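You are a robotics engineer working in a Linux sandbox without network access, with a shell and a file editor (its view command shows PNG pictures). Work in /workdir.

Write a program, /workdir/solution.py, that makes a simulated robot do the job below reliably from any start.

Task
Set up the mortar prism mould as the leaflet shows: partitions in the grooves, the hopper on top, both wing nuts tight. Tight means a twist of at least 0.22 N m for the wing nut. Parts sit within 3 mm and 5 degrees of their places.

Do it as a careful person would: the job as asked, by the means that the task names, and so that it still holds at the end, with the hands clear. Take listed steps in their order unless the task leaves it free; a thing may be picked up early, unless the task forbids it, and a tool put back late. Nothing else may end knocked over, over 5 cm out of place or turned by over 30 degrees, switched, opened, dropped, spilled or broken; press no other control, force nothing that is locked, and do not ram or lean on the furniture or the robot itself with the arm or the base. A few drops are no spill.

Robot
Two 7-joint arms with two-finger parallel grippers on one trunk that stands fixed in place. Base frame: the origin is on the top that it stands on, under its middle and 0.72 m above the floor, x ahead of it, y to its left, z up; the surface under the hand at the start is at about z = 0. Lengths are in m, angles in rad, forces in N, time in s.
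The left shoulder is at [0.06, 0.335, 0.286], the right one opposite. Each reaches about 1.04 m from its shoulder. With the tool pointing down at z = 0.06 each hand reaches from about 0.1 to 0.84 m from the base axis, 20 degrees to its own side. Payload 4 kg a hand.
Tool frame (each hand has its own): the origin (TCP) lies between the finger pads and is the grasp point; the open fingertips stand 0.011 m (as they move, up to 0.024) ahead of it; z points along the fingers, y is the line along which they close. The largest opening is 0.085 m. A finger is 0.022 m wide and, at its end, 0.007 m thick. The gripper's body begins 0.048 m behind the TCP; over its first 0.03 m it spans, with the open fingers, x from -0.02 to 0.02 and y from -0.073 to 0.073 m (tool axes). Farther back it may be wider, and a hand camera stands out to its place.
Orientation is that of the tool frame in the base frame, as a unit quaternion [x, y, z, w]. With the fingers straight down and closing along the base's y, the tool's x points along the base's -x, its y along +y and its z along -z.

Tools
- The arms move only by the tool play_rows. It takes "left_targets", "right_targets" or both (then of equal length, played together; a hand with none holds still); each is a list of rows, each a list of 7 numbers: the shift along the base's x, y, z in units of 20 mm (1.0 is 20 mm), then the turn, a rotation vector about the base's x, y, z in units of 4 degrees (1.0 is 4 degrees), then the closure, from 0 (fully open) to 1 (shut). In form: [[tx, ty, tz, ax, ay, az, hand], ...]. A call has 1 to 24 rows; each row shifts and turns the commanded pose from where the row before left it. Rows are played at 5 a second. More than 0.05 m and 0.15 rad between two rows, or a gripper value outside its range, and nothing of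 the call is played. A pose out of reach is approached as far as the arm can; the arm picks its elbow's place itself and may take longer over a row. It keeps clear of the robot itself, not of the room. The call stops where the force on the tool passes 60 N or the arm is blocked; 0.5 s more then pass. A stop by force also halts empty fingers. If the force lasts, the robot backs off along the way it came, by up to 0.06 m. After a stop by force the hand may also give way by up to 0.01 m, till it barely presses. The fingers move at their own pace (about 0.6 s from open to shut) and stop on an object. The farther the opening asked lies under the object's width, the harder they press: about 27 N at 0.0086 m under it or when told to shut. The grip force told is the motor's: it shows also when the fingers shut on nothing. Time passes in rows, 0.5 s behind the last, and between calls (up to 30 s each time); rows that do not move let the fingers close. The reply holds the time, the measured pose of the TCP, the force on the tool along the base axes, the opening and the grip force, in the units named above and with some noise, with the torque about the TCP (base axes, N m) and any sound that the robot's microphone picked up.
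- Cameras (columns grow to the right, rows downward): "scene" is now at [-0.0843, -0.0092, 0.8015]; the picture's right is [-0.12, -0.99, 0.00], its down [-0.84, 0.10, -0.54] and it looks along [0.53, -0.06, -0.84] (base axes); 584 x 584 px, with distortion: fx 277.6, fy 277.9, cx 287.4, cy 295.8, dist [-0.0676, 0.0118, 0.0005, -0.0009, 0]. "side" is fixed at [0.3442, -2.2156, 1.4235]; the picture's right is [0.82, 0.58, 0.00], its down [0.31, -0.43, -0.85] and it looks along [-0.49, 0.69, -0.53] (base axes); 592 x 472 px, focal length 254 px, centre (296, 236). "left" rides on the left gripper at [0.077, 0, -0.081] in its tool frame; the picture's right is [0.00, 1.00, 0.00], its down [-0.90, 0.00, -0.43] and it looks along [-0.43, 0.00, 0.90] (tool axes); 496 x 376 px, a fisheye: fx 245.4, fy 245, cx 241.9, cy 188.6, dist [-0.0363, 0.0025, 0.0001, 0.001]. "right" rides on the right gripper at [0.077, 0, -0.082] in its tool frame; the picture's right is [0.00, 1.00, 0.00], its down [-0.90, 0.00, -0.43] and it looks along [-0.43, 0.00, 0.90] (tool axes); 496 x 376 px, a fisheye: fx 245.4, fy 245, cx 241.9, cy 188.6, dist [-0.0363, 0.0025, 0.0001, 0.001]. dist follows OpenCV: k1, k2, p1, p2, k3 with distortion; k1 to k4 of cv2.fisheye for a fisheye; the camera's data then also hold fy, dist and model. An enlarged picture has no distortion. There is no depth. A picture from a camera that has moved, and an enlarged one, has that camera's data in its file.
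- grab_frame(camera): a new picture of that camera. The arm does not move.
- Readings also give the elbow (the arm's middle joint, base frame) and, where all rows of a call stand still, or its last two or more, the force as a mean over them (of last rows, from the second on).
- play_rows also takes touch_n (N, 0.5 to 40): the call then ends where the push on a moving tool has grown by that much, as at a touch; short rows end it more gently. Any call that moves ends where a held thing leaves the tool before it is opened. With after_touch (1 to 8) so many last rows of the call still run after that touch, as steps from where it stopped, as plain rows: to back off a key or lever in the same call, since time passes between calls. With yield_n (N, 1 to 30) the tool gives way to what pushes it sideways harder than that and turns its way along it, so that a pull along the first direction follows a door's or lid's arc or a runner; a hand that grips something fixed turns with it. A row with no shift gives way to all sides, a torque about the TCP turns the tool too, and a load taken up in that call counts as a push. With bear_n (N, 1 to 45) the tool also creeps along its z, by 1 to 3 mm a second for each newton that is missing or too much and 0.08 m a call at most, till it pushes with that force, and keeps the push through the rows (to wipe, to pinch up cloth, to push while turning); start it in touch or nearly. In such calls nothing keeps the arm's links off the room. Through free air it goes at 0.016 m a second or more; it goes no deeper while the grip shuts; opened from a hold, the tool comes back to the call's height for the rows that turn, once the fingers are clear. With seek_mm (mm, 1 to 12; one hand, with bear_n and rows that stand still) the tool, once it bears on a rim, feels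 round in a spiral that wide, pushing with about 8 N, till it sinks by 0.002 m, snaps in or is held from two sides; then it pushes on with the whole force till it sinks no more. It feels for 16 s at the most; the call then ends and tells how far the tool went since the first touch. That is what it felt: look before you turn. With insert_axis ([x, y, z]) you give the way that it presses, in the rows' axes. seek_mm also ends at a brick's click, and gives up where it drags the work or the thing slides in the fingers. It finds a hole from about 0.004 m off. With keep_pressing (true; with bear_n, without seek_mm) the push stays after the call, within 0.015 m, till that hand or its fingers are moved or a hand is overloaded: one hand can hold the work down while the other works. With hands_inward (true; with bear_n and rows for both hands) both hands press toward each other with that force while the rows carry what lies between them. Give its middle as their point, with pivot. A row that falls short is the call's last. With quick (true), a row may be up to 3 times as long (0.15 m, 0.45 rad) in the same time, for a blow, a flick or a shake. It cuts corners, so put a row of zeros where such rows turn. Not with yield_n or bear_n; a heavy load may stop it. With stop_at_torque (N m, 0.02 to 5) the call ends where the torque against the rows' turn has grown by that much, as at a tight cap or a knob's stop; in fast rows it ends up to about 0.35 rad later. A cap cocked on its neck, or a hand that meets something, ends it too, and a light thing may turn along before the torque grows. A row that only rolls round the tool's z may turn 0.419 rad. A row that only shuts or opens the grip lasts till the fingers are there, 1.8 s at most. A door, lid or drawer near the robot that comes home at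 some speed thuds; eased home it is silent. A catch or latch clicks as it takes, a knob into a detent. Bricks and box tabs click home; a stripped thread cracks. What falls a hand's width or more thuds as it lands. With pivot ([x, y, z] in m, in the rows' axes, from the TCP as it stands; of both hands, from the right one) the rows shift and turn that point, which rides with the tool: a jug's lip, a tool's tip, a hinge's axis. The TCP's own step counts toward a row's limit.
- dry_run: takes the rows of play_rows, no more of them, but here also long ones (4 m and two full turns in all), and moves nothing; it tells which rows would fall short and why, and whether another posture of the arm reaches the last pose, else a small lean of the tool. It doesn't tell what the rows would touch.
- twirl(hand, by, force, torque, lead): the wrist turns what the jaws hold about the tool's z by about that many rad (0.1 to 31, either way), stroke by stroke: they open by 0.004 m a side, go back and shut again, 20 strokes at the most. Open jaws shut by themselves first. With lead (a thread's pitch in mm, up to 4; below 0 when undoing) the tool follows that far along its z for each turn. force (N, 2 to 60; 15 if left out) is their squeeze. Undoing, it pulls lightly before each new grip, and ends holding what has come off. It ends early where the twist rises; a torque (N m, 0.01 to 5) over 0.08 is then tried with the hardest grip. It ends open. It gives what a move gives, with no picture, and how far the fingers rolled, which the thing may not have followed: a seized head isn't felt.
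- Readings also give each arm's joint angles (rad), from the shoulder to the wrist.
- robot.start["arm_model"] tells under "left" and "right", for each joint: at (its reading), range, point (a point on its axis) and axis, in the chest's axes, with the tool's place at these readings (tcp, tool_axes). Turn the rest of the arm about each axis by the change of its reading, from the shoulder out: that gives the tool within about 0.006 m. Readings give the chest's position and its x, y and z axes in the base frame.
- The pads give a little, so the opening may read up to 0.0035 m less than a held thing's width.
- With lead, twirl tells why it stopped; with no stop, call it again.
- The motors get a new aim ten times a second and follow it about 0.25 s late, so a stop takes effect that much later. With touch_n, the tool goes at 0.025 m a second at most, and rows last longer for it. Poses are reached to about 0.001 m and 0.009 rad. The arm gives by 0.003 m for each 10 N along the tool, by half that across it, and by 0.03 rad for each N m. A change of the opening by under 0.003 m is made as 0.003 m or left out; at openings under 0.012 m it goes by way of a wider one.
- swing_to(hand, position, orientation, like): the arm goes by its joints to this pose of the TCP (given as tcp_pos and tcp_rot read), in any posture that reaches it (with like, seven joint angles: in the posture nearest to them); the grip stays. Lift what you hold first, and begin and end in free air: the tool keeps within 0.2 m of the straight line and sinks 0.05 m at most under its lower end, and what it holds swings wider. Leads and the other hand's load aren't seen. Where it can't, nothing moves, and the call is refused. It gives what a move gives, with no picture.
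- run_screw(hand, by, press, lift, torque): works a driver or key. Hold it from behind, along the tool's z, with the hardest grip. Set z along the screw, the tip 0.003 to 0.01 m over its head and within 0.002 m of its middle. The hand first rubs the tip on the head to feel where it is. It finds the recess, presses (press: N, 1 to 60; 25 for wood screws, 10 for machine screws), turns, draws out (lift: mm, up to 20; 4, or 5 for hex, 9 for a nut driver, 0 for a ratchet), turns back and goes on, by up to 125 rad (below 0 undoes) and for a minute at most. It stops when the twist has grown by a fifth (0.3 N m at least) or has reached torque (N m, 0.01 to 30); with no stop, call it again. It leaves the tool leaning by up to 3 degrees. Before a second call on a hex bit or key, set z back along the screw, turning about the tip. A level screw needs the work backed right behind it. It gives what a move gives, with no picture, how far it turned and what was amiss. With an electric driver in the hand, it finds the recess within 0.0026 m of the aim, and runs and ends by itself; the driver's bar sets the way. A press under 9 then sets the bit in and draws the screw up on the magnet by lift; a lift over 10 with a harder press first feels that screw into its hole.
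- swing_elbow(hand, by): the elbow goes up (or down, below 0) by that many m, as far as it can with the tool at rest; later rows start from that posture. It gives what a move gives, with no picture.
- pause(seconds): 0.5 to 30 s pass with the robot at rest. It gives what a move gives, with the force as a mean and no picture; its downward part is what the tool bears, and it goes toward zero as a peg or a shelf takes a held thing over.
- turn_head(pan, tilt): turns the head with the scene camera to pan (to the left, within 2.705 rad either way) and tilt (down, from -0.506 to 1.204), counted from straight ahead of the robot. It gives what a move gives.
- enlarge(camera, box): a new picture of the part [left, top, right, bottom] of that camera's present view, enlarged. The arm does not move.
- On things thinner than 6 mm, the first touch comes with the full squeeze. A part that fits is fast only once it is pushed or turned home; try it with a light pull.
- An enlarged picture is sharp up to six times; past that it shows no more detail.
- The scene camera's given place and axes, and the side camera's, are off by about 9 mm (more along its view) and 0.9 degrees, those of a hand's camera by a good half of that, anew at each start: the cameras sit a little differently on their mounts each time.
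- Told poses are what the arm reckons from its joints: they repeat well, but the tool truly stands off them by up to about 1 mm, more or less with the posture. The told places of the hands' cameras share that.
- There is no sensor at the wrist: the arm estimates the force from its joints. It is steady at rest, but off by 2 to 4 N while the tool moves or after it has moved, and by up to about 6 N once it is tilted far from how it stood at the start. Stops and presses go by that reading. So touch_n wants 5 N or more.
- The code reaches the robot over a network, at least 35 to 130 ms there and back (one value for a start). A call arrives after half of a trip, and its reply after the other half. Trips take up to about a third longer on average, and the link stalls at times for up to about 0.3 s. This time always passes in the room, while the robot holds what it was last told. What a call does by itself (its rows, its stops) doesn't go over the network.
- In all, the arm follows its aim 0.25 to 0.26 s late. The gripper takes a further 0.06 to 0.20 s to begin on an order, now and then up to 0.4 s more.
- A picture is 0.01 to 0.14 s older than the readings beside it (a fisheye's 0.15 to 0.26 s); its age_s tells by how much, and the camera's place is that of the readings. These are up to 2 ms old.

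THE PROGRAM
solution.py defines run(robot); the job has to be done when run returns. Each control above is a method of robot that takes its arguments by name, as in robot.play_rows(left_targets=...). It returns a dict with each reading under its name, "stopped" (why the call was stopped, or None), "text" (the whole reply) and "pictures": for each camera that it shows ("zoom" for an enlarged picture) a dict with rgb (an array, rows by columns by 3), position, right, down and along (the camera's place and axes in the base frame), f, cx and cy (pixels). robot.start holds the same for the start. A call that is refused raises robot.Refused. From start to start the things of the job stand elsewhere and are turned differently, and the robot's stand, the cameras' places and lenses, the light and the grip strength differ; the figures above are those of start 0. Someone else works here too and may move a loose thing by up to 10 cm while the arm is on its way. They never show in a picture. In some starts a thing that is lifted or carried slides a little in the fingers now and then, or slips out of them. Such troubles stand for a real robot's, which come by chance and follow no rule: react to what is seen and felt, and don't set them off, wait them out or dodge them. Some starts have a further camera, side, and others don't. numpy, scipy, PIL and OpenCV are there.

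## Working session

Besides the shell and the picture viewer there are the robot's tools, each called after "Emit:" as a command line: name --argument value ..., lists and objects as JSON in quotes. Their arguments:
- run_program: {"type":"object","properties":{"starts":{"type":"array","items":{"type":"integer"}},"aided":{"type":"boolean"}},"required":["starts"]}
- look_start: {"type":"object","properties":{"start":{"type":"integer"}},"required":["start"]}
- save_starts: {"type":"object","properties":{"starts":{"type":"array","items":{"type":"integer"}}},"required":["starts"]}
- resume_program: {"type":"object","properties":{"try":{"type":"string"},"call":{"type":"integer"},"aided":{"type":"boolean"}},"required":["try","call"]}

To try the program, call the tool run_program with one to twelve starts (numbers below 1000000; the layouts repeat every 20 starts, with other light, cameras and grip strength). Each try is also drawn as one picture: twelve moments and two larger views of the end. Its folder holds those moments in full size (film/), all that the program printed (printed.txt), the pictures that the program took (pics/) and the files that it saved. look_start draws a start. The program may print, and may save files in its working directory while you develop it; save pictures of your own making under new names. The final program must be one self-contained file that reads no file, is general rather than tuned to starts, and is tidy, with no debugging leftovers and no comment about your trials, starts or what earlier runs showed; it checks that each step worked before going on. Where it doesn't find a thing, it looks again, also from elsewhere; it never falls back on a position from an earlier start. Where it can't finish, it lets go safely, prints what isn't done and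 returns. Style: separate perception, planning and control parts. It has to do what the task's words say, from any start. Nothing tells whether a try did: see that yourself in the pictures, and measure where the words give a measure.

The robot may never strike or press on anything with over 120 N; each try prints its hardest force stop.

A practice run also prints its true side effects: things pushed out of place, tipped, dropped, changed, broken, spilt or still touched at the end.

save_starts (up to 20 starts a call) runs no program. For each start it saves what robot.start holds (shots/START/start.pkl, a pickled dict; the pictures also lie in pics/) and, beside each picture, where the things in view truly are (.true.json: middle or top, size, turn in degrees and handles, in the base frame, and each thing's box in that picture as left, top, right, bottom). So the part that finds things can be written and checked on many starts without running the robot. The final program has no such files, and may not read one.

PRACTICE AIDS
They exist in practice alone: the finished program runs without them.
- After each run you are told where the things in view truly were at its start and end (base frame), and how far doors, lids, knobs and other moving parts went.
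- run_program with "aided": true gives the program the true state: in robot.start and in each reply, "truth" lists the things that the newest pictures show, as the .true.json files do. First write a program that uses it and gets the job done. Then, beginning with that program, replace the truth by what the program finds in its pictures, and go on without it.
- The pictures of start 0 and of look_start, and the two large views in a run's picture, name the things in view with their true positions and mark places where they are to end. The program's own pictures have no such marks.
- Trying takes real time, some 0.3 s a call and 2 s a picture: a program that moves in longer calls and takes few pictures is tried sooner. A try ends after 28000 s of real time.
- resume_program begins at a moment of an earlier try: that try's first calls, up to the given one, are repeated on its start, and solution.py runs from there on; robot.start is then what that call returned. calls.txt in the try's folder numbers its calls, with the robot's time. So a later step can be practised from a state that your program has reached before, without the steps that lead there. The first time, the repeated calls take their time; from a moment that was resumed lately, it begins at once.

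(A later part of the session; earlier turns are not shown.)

```bash
cd /workdir/dev; sed -n '/^1090 /,/^1139 /p' ../runs/061_start120/log.txt | grep -v twist | cut -c1-200 | tail -22;  sed -n '/^ 971 /,/^ 982 /p' ../runs/061_start120/log.txt | cut -c1-200; echo 136; grep -B14 -A2 'does not sit' ../runs/061_start136/log.txt | cut -c1-200; echo 127;  grep -B6 -A2 'SETB' ../runs/061_start127/log.txt | cut -c1-200; grep -h 'started' ../runs/061*/log.txt | cut -c1-150
```

```text
 971 p193 1951s  see wing nut lying (0.4763 -0.0366 0.0090) 161 s0.88 was [ 1.1 -0.3 -0.4 -0.1 23.4 -0.4]
 971 p193 1951s PLAN left -> wing nut upright (0.4960 0.2340 0.0100) 161 s1.00 pitch-10 roll-0 bite4 open29 c5.6
 974 p193 1956s   swing left [ 0.4529 -0.0335  0.1497] [ 1.3  0.6  0.8  1.7 -0.5  0.8 -0. ]
 981 p193 1965s SETBACK Lost('the jaws do not close on the wing nut as planned')
1036 p209 2042s   mould [ 0.3  0.2 -0.4 -0.1  0.  -0.1] 
1036 p209 2042s   misfit wing nut [ 0.3831 -1.1158 -8.0166] 0.2
1036 p209 2042s   seated? wing nut 0.31 287
1036 p209 2042s survey wing nut lying (0.4715 -0.0895 0.0090) -175 s0.79
1036 p209 2042s   TRUE grooved end plate [0.333, -0.005, 0.032] 90.0 180 ('upright', array([-1., -1., -0.]))
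1036 p209 2042s ----
1041 p210 2054s  see wing nut lying (0.4712 -0.0910 0.0089) -180 s0.94 was [  0.5   1.5   0.1   2.3 -13.2  -4.6]
1041 p210 2054s PLAN left -> wing nut upright (0.4960 0.2760 0.0100) 135 s1.00 pitch10 roll-0 bite4 open29 c5.8
1044 p210 2060s   swing left [ 0.4544 -0.0951  0.2002] [ 1.2  0.7  0.6  1.3 -0.3  1.1 -0.6]
1048 p210 2066s   grasp w=0.0128 41.1
1052 p210 2076s   swing left [0.4844 0.2598 0.199 ] [ 1.2  0.6  0.6  2.   0.9  0.9 -0.8]
1055 p211 2079s   held [ 0.6 -0.7 -0.8 -0.2  0.5  0.5] 0.91 99
1057 p211 2083s   down [ 484.2  259.1   27.3 -118.8   37.9  -20.7] [ 2.7  0.3 -1. ] 0.0128
1061 p212 2086s      truth [([0.497, 0.276, 0.013], 137.0, 0)] [0.496 0.276 0.   ]
1061 p212 2086s ----
1067 p213 2094s  see wing nut upright (0.4965 0.2753 0.0100) 137 s0.91 was [-0.9  0.1 -0.   0.  -0.   1.8]
1067 p213 2094s PLAN left slot pitch0 roll-0 bite10 open34 c2.1
1072 p213 2102s   grasp w=0.0179 40.4
1079 p214 2110s   held [-0.3  0.6 -0.3  0.1 -0.6 -0.1] 0.96 139
1082 p215 2112s   held [-0.1 -0.8 -0.  -0.   0.2  0.4] 0.97 142
1082 p215 2112s   mould [ 0.5  0.1 -0.3 -0.  -0.1 -0.1] 
1084 p215 2115s   lowered [-0.2 -0.6  1.  -0.3  0.  -0.1] [0.2 0.3 1.6]
1086 p215 2121s started [   0.6    0.8    0.4    0.3    0.3 -135.1] 0.0179 [2.6 4.8 0.3] [-0.17, -0.1, 0.07]
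1091 p216 2126s   mould [-0.3  0.  -0.   0.   0.  -0.1] 
1091 p216 2126s   misfit wing nut [ 0.2896  0.1198 -0.3229] 0.3
1091 p216 2126s   seated? wing nut 0.96 137
1097 p217 2135s   mould [ 0.7  0.3 -0.1 -0.  -0.  -0.1] 
1097 p217 2135s   misfit wing nut [-0.3318 -0.4437 -0.3074] 0.4
1097 p217 2135s   seated? wing nut 0.91 139
1101 p217 2143s stroke 0 9 [333.0499  35.138  111.4052] 180 0.0179 [1.6 2.  1.1] [0.18, -0.06, 0.2]
1105 p217 2152s stroke 1 9 [333.1699  35.288  111.4052] 180 0.0179 [ 0.5 -0.6  0.9] [0.15, 0.03, -0.01]
1109 p217 2161s stroke 2 9 [333.2074  35.243  111.4052] 180 0.0179 [-1.   2.6  1.1] [-0.05, -0.13, -0.04]
1113 p217 2170s stroke 3 9 [333.1324  35.438  111.4052] 180 0.0179 [0.6 4.4 0.8] [0.01, -0.07, -0.04]
1117 p217 2180s stroke 4 9 [333.1774  35.768  111.4052] 180 0.0179 [3.  4.6 0.1] [0.18, -0.3, 0.0]
1121 p217 2189s stroke 5 9 [333.4024  36.113  111.4052] 180 0.0179 [8.5 8.  0.7] [0.22, -0.43, 0.12]
1125 p217 2200s stroke 6 9 [334.0399  36.713  111.4052] 180 0.0168 [14.2 12.8  0.6] [0.17, -0.23, -0.1]
1129 p217 2211s stroke 7 9 [335.1049  37.673  111.4052] 179 0.0168 [19.5 20.   2.5] [0.12, -0.61, 0.02]
1133 p217 2220s   ! play_rows stopped in row 10 (left hand): the torque grew by the amount asked; the commanded pose is now the measured one
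1133 p217 2220s stroke 8 9 [336.5674  39.173  111.4052] 131 0.0288 [ 0.  -0.3 -0.1] [0.01, -0.33, 0.07]
1138 p218 2224s   mould [ 0. -0. -0. -0. -0.  0.] 
1138 p218 2224s   misfit wing nut [ 0.2925  0.793  -7.1199] 0.1
1138 p218 2224s   seated? wing nut 0.6 130
1138 p218 2224s SETBACK Lost('the wing nut does not sit right')
1141 p218 2229s   ease [ 0.2 -0.   0.1  2.   0.   1.2 -0.1]
1142 p218 2235s   swing left [0.334  0.3073 0.2799] [ 1.7  0.3  2.   2.  -0.3  1.3  0.4]
1179 p227 2292s    elbow off [-0.024   0.0183  0.0568] [ 1.35  1.24  2.    1.8  -1.13  1.89 -2.03] [ 1.4   1.09  1.84  1.8  -1.04  1.7  -2.12]
1209 p234 2356s   mould [ 0.2 -0.1  0.   0.  -0.  -0.1] 
1209 p234 2356s   misfit wing nut [-0.0526 -0.4008 -4.5378] 0.7
1209 p234 2356s   seated? wing nut 0.8 307
1209 p234 2356s survey 
1209 p234 2356s   TRUE grooved end plate [0.333, -0.005, 0.032] 90.0 180 ('upright', array([-1., -1., -0.]))
1214 p235 2363s   mould [-0. -0.  0. -0. -0. -0.] 
1214 p235 2363s   misfit wing nut [-0.0657 -0.2568 -0.1782] 0.3
1214 p235 2363s   seated? wing nut 0.97 137
1218 p235 2371s stroke 0 9 [ 333.1392 -219.5996  111.4052] 180 0.0179 [ 0.3 -1.1  1.8] [-0.67, 0.03, -0.03]
1222 p235 2380s stroke 1 9 [ 333.1617 -219.6821  111.4052] 180 0.0179 [ 0.5 -8.2  0.9] [-0.33, -0.01, -0.1]
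1226 p235 2390s stroke 2 9 [ 333.1992 -220.2971  111.4052] 180 0.0179 [-0.4 -8.1  2.2] [-0.61, -0.04, -0.02]
1230 p235 2399s stroke 3 9 [ 333.1692 -220.9046  111.4052] 180 0.0168 [  2.8 -11.6   1.2] [-0.42, 0.1, 0.08]
1234 p235 2408s stroke 4 9 [ 333.3792 -221.7746  111.4052] 180 0.0168 [  2.9 -13.9   0.8] [-0.76, 0.11, 0.01]
1238 p235 2417s stroke 5 9 [ 333.5967 -222.8171  111.4052] 180 0.0168 [  3.7 -17.    1.1] [-0.65, -0.18, 0.02]
1242 p235 2426s stroke 6 9 [ 333.8742 -224.0921  111.4052] 180 0.0168 [  2.1 -15.    2.7] [-0.42, -0.04, 0.02]
1246 p235 2436s stroke 7 9 [ 334.0317 -225.2171  111.4052] 180 0.0163 [ 3.6 -5.4  1.3] [-0.38, 0.21, 0.03]
1250 p235 2445s stroke 8 9 [ 334.3017 -225.6221  111.4052] 179 0.0163 [-2.4 13.7  2.1] [0.22, 0.03, -0.11]
1255 p236 2450s   mould [ 0.  -0.4 -0.   0.  -0.   0. ] 
1255 p236 2450s   misfit wing nut [ 0.477   0.9902 -7.0541] 0.1
1255 p236 2450s   seated? wing nut 0.91 141
1256 p237 2450s      truth [([0.333, 0.036, 0.098], 171.0, 0), ([0.333, -0.22, 0.098], -99.0, 0)] 
1257 p238 2450s      truth [([0.333, -0.221, 0.071], 73.0, 0), ([0.334, 0.036, 0.071], 98.0, 0)] 
1264 p239 2461s   mould [-0.2  0.   0.  -0.  -0.  -0. ] 
1264 p239 2461s   misfit wing nut [-0.154  -0.4513 -4.6128] 0.2
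1264 p239 2461s   seated? wing nut 0.91 137
1268 p239 2468s stroke 0 2 [333.1509  36.2812 111.4052] 180 0.0179 [-1.3  2.1  1. ] [-0.26, 0.02, 0.02]
1272 p239 2477s stroke 1 2 [333.0534  36.4387 111.4052] 180 0.0179 [-2.  -0.9  0.6] [-0.18, -0.09, 0.02]
1277 p239 2490s stroke 2 2 [332.9034  36.3712 111.4052] 180 0.0179 [-1.2  2.5  0.3] [-0.17, -0.29, -0.02]
1281 p239 2499s   ! play_rows stopped in row 8 (right hand): the torque grew by the amount asked; the commanded pose is now the measured one
1282 p239 2500s    twist 53.1 0.0168 0.22 -0.03
1283 p239 2501s    twist 54.2 0.0168 0.2 -0.03
1284 p239 2502s    twist 55.7 0.0168 0.29 -0.03
1285 p239 2502s    twist 57.0 0.0168 0.38 -0.03
1286 p239 2503s    twist 58.7 0.0168 0.29 -0.03
1287 p239 2504s    twist 59.9 0.0173 0.46 -0.03
1287 p239 2504s stroke 3 2 [332.8134  36.5587 111.4052] 60 0.0173 [-0.4  2.3  2.4] [-0.26, 0.0, 0.46]
1292 p240 2508s   mould [-0.   0.4 -0.  -0.   0.   0. ] 
1292 p240 2508s   misfit wing nut [-0.3711 -0.789  -7.4833] 0.1
1292 p240 2508s   seated? wing nut 0.92 144
1293 p241 2508s      truth [([0.333, 0.036, 0.096], -42.0, 0), ([0.333, -0.22, 0.098], -99.0, 0)] 
1294 p242 2508s      truth [([0.334, -0.22, 0.072], 73.0, 0), ([0.333, 0.036, 0.071], 98.0, 0)] 
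1298 p243 2512s   mould [-0. -0.  0. -0. -0. -0.] 
1298 p243 2512s   misfit wing nut [-0.2299 -0.5932 -6.6424] 0.1
1298 p243 2512s   seated? wing nut 0.97 126
1303 p243 2524s stroke 0 0 [ 332.9665 -219.9276  111.4052] 180 0.0168 [ 0.5  1.4 -1.9] [-0.1, 0.23, -0.03]
1308 p243 2540s stroke 1 0 [ 333.004  -219.8226  111.4052] 180 0.0168 [-2.  -3.5  2.2] [-0.32, -0.1, 0.16]
1312 p243 2547s   ! play_rows stopped in row 4 (right hand): the torque grew by the amount asked; the commanded pose is now the measured one
1313 p243 2548s    twist 14.2 0.0173 0.68 0.26
1314 p243 2549s    twist 15.6 0.0176 0.71 0.26
1315 p243 2550s    twist 16.6 0.0179 0.83 0.26
1315 p243 2550s stroke 2 0 [ 332.854  -220.0851  111.4052] 17 0.0179 [-0.2 -1.8  2. ] [-0.42, 0.09, 0.83]
1320 p244 2554s   mould [ 0.   0.2 -0.   0.  -0.  -0. ] 
1320 p244 2554s   misfit wing nut [-0.1415  0.1585 -6.4175] 0.4
1320 p244 2554s   seated? wing nut 0.92 156
1321 p245 2554s      truth [([0.333, 0.036, 0.096], -42.0, 0), ([0.333, -0.22, 0.097], -85.0, 0)] 
1322 p246 2554s      truth [([0.333, -0.221, 0.071], 72.0, 0), ([0.333, 0.036, 0.071], 98.0, 0)] 
1327 p247 2560s   mould [-0.1  0.1  0.  -0.  -0.   0.1] 
1327 p247 2560s   misfit wing nut [ 0.2376 -0.8319 -7.5842] 0.2
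1327 p247 2560s   seated? wing nut 0.92 124
1331 p247 2566s   ! play_rows stopped in row 5 (right hand): the torque grew by the amount asked; the commanded pose is now the measured one
1332 p247 2567s    twist 25.6 0.0168 0.31 -0.19
1333 p247 2568s    twist 26.9 0.0173 0.35 -0.19
1334 p247 2569s    twist 28.3 0.0173 0.39 -0.19
1335 p247 2570s    twist 29.3 0.0173 0.54 -0.19
1335 p247 2570s stroke 0 -1 [333.3505  35.996  111.4052] 29 0.0173 [-1.6  2.7  1.5] [-0.36, -0.1, 0.54]
1340 p248 2574s   mould [-0.   0.5 -0.  -0.   0.   0. ] 
1340 p248 2574s   misfit wing nut [-0.4484 -1.1669 -8.1799] 0.1
1340 p248 2574s   seated? wing nut 0.9 144
1341 p249 2574s      truth [([0.333, 0.036, 0.096], -42.0, 0), ([0.333, -0.22, 0.097], -85.0, 0)] 
1342 p250 2574s      truth [([0.333, -0.221, 0.071], 72.0, 0), ([0.333, 0.036, 0.071], 98.0, 0)] 
1345 p250 2580s   ease [-1.5  0.8 -1.9  1.9  0.8  1.6 -0.5]
1346 p250 2584s   swing right [ 0.3325 -0.4925  0.2802] [-1.4  0.2 -1.   1.9  0.1  1.2  0.4]
1346 p250 2584s END
136
 629 p108 1020s stroke 2 9 [332.8724  36.007  111.4052] 179 0.018 [-8.5  5.4  0.2] [0.25, -0.13, 0.05]
 633 p108 1028s stroke 3 9 [332.2349  36.412  111.4052] 180 0.0167 [-11.1   9.    0.2] [0.33, 0.06, -0.01]
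 637 p108 1039s stroke 4 9 [331.4024  37.087  111.4052] 179 0.0167 [-14.7  16.5   0.8] [0.39, 0.26, 0.15]
 641 p108 1048s   ! play_rows stopped in row 7 (right hand): the torque grew by the amount asked; the commanded pose is now the measured one
 641 p108 1048s stroke 5 9 [330.2999  38.3245 111.4052] 89 0.0279 [ 1.  -2.5  1.5] [0.12, 0.08, 0.09]
 646 p109 1052s   mould [ 0.3  0.1 -0.  -0.  -0.  -0. ] 
 646 p109 1052s   misfit wing nut [-0.6827 -0.6375 -4.9719] 0.1
 646 p109 1052s   seated? wing nut 0.68 140
 647 p110 1052s      truth [([0.333, 0.036, 0.1], 129.0, 0), ([0.333, -0.22, 0.098], -109.0, 0)] 
 648 p111 1052s      truth [([0.333, 0.035, 0.071], -17.0, 0), ([0.334, -0.22, 0.071], -104.0, 0)] 
 653 p111 1065s   swing left [0.3325 0.037  0.1997] [ 1.3  0.4  0.7  1.8 -0.3  1.  -1. ]
 656 p112 1067s   mould [ 0.2  0.1  0.  -0.   0.   0. ] 
 656 p112 1067s   misfit wing nut [-1.0874 -0.5125 -4.8047] 0.3
 656 p112 1067s   seated? wing nut 0.64 137
 656 p112 1067s SETBACK Lost('the wing nut does not sit right')
 659 p112 1072s   ease [ 0.8 -0.1  0.7  2.   0.1  1.2  0.1]
 660 p112 1076s   swing left [0.3327 0.3084 0.2802] [ 1.7  0.3  2.   2.  -0.3  1.3  0.7]
127
 337 p68 522s   seated? sleeve 0.98 74
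 337 p68 522s ----
 344 p69 542s  see wing nut lying (0.5013 -0.1481 0.0089) -14 s0.96 was [ -1.9  -0.7  -0.1  -0.  -11.2   0.7]
 348 p70 548s  see wing nut lying (0.5020 -0.1479 0.0089) -14 s0.91 was [ 0.7  0.4 -0.1 -0.  12.1 -0.1]
 352 p71 552s  see wing nut lying (0.5013 -0.1479 0.0089) -14 s0.96 was [ -0.7  -0.2  -0.   -0.  -11.    0.1]
 352 p71 552s PLAN right -> wing nut upright (0.3910 -0.3330 0.0100) 121 s1.00 pitch25 roll8 bite4 open29 c7.7
 360 p71 565s SETBACK Lost('the jaws do not close on the wing nut as planned')
 413 p87 631s   mould [-0.4 -0.4 -0.1 -0.   0.  -0. ] 
 413 p87 631s   misfit wing nut [-1.0992  1.842  -7.6318] 0.0
 952 p190 1921s started [  0.4  -1.5  -0.4  -0.3  -0.3 -90.5] 0.0168 [ 2.9 -0.7 -1.7] [-0.27, 0.19, -0.07]
1086 p215 2121s started [   0.6    0.8    0.4    0.3    0.3 -135.1] 0.0179 [2.6 4.8 0.3] [-0.17, -0.1, 0.07]
 609 p105 1191s started [  0.7   1.   -0.4   0.3  -0.  -89.6] 0.0179 [-1.3  1.  -3.6] [0.43, 0.09, 0.12]
 820 p137 1591s started [   0.7   -1.7    0.3    0.    -0.8 -135.2] 0.0179 [ 4.2 -2.9 -5.4] [-0.13, -0.13, 0.22]
 683 p138 1310s started [   1.4   -1.5   -0.2   -0.    -0.2 -135.3] 0.0173 [ 7.  -2.3 -2.8] [0.16, 0.19, 0.27]
 749 p145 1429s started [  1.5  -0.8   0.1  -0.    0.6 180. ] 0.0179 [ 5.1  0.  -4.2] [-0.05, 0.05, 0.32]
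 499 p89 851s started [  1.6   1.3  -0.6   0.1  -0.1 -90.6] 0.0179 [ 1.2  2.6 -3.7] [0.03, -0.1, -0.06]
 565 p97 945s started [  0.6   1.3  -0.    0.3  -0.1 -44.8] 0.0179 [-0.9  5.3 -5.3] [-0.09, -0.12, -0.01]
 483 p97 733s started [  2.3  -0.3   0.    0.4  -0.1 -90.4] 0.0179 [ 4.7 -1.1 -3.9] [0.19, 0.2, 0.05]
 540 p104 813s started [  -0.1    1.9    0.6    0.1    0.3 -134.7] 0.0179 [1.1 2.8 0.9] [0.23, 0.66, 0.11]
 479 p84 739s started [  0.5   1.    0.3   0.2   0.4 -45.2] 0.018 [-1.1  2.4 -4.4] [-0.01, -0.09, 0.16]
 532 p91 812s started [  -1.4    0.5    0.1    0.1    0.1 -135.4] 0.018 [-4.6  1.3 -1. ] [-0.28, 0.08, -0.18]
 387 p74 635s started [  1.3   0.4   0.4   0.5  -0.3 -90.6] 0.018 [4.7 4.  2.2] [-0.05, 0.06, -0.31]
 446 p82 715s started [ -0.2   0.2   0.3   0.    0.1 104.5] 0.018 [-1.3  1.7  4.5] [-0.03, -0.23, -0.14]
 556 p113 839s started [ -0.1   1.   -0.2   0.2   0.5 -90.1] 0.0182 [-0.4  3.7 -3.7] [-0.04, 0.32, 0.02]
 636 p125 942s started [  0.4   0.    0.1   0.1   0.2 -45. ] 0.0182 [-0.9  2.5 -3.5] [-0.38, -0.1, -0.05]
 495 p95 781s started [  0.2   0.5  -0.3   0.2  -0.2 -90.2] 0.0177 [ 0.7 -0.7 -3.2] [-0.02, 0.13, 0.01]
 558 p102 882s started [ -0.    1.   -0.4   0.3  -0.  -45. ] 0.018 [ 0.5  3.4 -4.7] [0.0, -0.05, 0.1]
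 907 p188 1703s started [ -0.4  -1.2   0.    0.2   0.1 -44.6] 0.0166 [ 2.4 -4.2 -1.9] [-0.17, 0.01, -0.03]
 973 p197 1801s started [  0.3   2.   -0.3   0.2   0.3 -89.9] 0.0169 [-3.1  3.8 -1.9] [0.22, -0.09, -0.14]
```

```bash
cd /workdir/dev; L() { awk -v a=$2 -v b=$3 '$1+0>=a && $1+0<=b' ../runs/$1/log.txt | grep -v 'swing\|ease\|twist' | cut -c1-${4:-150}; }; declare -f L > L.sh; L 061_start123 311 355; L 061_start123 486 507;  L 061_start120 136 153; L 061_start138 323 331
```

```text
 311 p59 557s   grasp w=0.0099 21.6
 315 p59 566s    replan [-2.107 -0.143 -2.443  1.756 -0.096  1.281  1.967]
 317 p59 570s    refused [-2.1 -0.2 -2.5  1.7 -0.1  1.3  1.9] [ 0.4  0.3 -0.2  1.9  0.1  1.   0.9]
 317 p59 570s    replan [-2.14  -0.227 -2.512  1.658 -0.138  1.307  1.927]
 319 p59 572s    refused [-2.1 -0.2 -2.5  1.7 -0.1  1.3  1.9] [ 1.   0.3  0.6  1.9 -0.2  1.   1.2]
 319 p59 572s    replan [-2.14  -0.225 -2.51   1.66  -0.138  1.307  1.929]
 320 p59 587s    narrow or way out True
 322 p59 594s    refused [-2.  -0.2 -2.1  1.6 -0.1  1.4  2.1] [ 1.6  0.3  1.5  1.7 -0.3  1.4  2.2]
 322 p59 594s    replan [-1.958 -0.173 -2.124  1.637 -0.147  1.422  2.124]
 322 p59 594s    narrow or way out False
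 324 p59 610s    refused [-1.7 -0.4 -1.5  1.6 -0.4  1.5  2.5] [-0.1  0.3 -0.8  1.4  0.2  1.5  1.5]
 324 p59 610s    replan [-1.693 -0.443 -1.515  1.634 -0.442  1.543  2.471]
 325 p59 610s    refused [-1.7 -0.4 -1.5  1.6 -0.4  1.5  2.5] [ 0.4  0.1  0.   1.7 -0.   1.4  1.9]
 325 p59 610s    replan [-1.693 -0.443 -1.515  1.634 -0.442  1.543  2.471]
 328 p59 634s    refused [-2.  -0.4 -2.2  1.4 -0.3  1.5 -2.1] [-0.4  0.2 -0.9  1.6  0.1  1.4  1.7]
 328 p59 634s    replan [-2.023 -0.356 -2.183  1.447 -0.286  1.489 -2.082]
 333 p59 647s    elbow off [-0.0286 -0.0248 -0.0107] [-2.07 -0.66 -2.87  1.5  -0.2   1.01  0.82] [-1.93 -0.69 -2.62  1.49 -0.37  1.06  0.96]
 337 p61 649s   held [-0.3 -0.9 -9.2  0.1 -0.   0.3] 0.97 154
 341 p63 651s   held [-0.3  0.1 -0.2 -0.1  0.  -0. ] 0.97 155
 341 p63 651s   mould [ 1.9 -0.   0.1  0.2 -0.2 -0.3] 
 342 p63 657s    nosed [-0.7 -0.9 -0.6 -0.2 -3.7 -0.2] [ 1.3 -3.1 -3.6] [-0.16, 0.21, 0.12]
 343 p63 662s    felt [-0.5  0.5 -8.8 -0.1  0.1  0. ] [ 2.8 -3.8 -3.7] [0.29, 0.21, 0.15]
 344 p64 662s      truth [([0.36, -0.092, 0.062], -91.0, 0)] [ 0.3591 -0.0922  0.0635]
 347 p64 666s   lowered [ 0.7  0.9 13.8  0.2 -0.2 -0.3] [ 2.1 -6.3 -4.1]
 350 p66 667s   held [-0.1  0.2 -3.5 -0.2  0.4 -0.1] 0.95 179
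 350 p66 667s    stuck [ 0.6  1.  10.4  0.   0.2 -0.4]
 355 p67 674s   mould [ 2.3 -0.6  0.4  0.3 -0.2 -0.6] 
 355 p67 674s   misfit partition [ 0.4174 -0.0103 10.099 ] 0.4
 355 p67 674s   seated? partition 0.98 160
 355 p67 674s SETBACK Lost('the partition does not sit right')
 486 p101 959s   grasp w=0.0099 21.8
 493 p103 964s   held [ 0.2 -0.7 -1.1  0.1  0.  -0.3] 0.98 158
 497 p105 967s   held [ 0.  -0.1  0.   0.   0.  -0.2] 0.98 157
 497 p105 967s   mould [ 1.2  0.9 -0.5 -0.6 -0.1  0.3] 
 498 p105 972s    nosed [-2.7 -0.1 -1.   0.2 -3.5 -0.2] [-2.1 -1.  -7. ] [0.17, 0.03, -0.14]
 499 p105 977s    felt [ 0.6  0.8 -8.8 -0.4  0.3  0.1] [ 0.1 -0.7 -5.9] [0.13, 0.08, -0.08]
 500 p106 977s      truth [([0.358, -0.09, 0.06], -89.0, 1)] [ 0.359  -0.0903  0.0628]
 502 p106 981s   lowered [ 0.1  0.3  3.4 -0.4  0.3  0.1] [-0.2 -0.4 -5.5]
 507 p107 986s   mould [ 1.5  1.  -0.7 -0.4 -0.1  0.3] 
 507 p107 986s   misfit partition [-0.4059  0.8067  3.7059] 0.9
 507 p107 986s   seated? partition 1.0 151
 507 p107 986s SETBACK Lost('the partition does not sit right')
 140 p22 668s  see end plate askew (0.3525 0.2711 0.0371) 0 s0.63 was [ 48.6   0.6   6.1  -2.5  27.2 176.9]
 140 p22 668s    slid 48.6 [-50.2  -0.1  -0.9  -0.5  -0.   -0.1]
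 143 p23 672s  see end plate askew (0.3536 0.2710 0.0316) 1 s0.56 was [ -1.1   0.7   0.6  -3.6  20.4 178.6]
 143 p23 672s    slid -1.1 [-39.9   0.1  -1.2  -0.3   0.2   0.1]
 146 p24 677s  see end plate askew (0.3508 0.2707 0.0300) 1 s0.54 was [  2.8   1.   -1.   -0.2  23.4 178.4]
 146 p24 677s    slid 2.8 [-38.8   0.   -1.7  -0.3  -0.    0. ]
 149 p25 682s  see partition askew (0.3602 0.2681 0.0285) -179 s0.63 was [ -9.3   3.8  -2.5 -15.   -0.4  -0.3]
 149 p25 682s    slid -9.3 [-21.    0.   -0.6   0.   -0.    0.1]
 153 p25 689s SETBACK Lost('the jaws do not close on the end plate as planned')
 323 p70 660s  see partition askew (0.3390 0.5654 0.0076) 1 s0.94 was [-0.4 -0.6  1.6 -0.1  0.2 -0.7]
 323 p70 660s PLAN left edges pitch0 roll-2 bite8 open56 c6.9
 328 p70 669s   ! play_rows stopped in row 1 (left hand): the held thing left the tool; the commanded pose is now the measured one
 331 p70 673s SETBACK Lost('the jaws do not close on the partition as planned')
```

```bash
cd /workdir/dev; wc -l src/*.py; ls /workdir/runs | tail -15
```

```text
    97 src/a_geom.py
   156 src/b_solids.py
    90 src/c_gripper.py
   161 src/d_parts.py
   215 src/e_view.py
    36 src/f_colour.py
   192 src/g_find.py
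   251 src/h_parts.py
   165 src/i_askew.py
    89 src/p_kin.py
   267 src/q_route.py
   244 src/r_scene.py
   358 src/s_plan.py
   191 src/t_control.py
   150 src/v_survey.py
   412 src/w_skills.py
   126 src/y_job.py
  3200 total
060_start5
060_start7
060_start9
061_start120
061_start121
061_start123
061_start124
061_start127
061_start129
061_start130
061_start131
061_start133
061_start134
061_start136
061_start138
```

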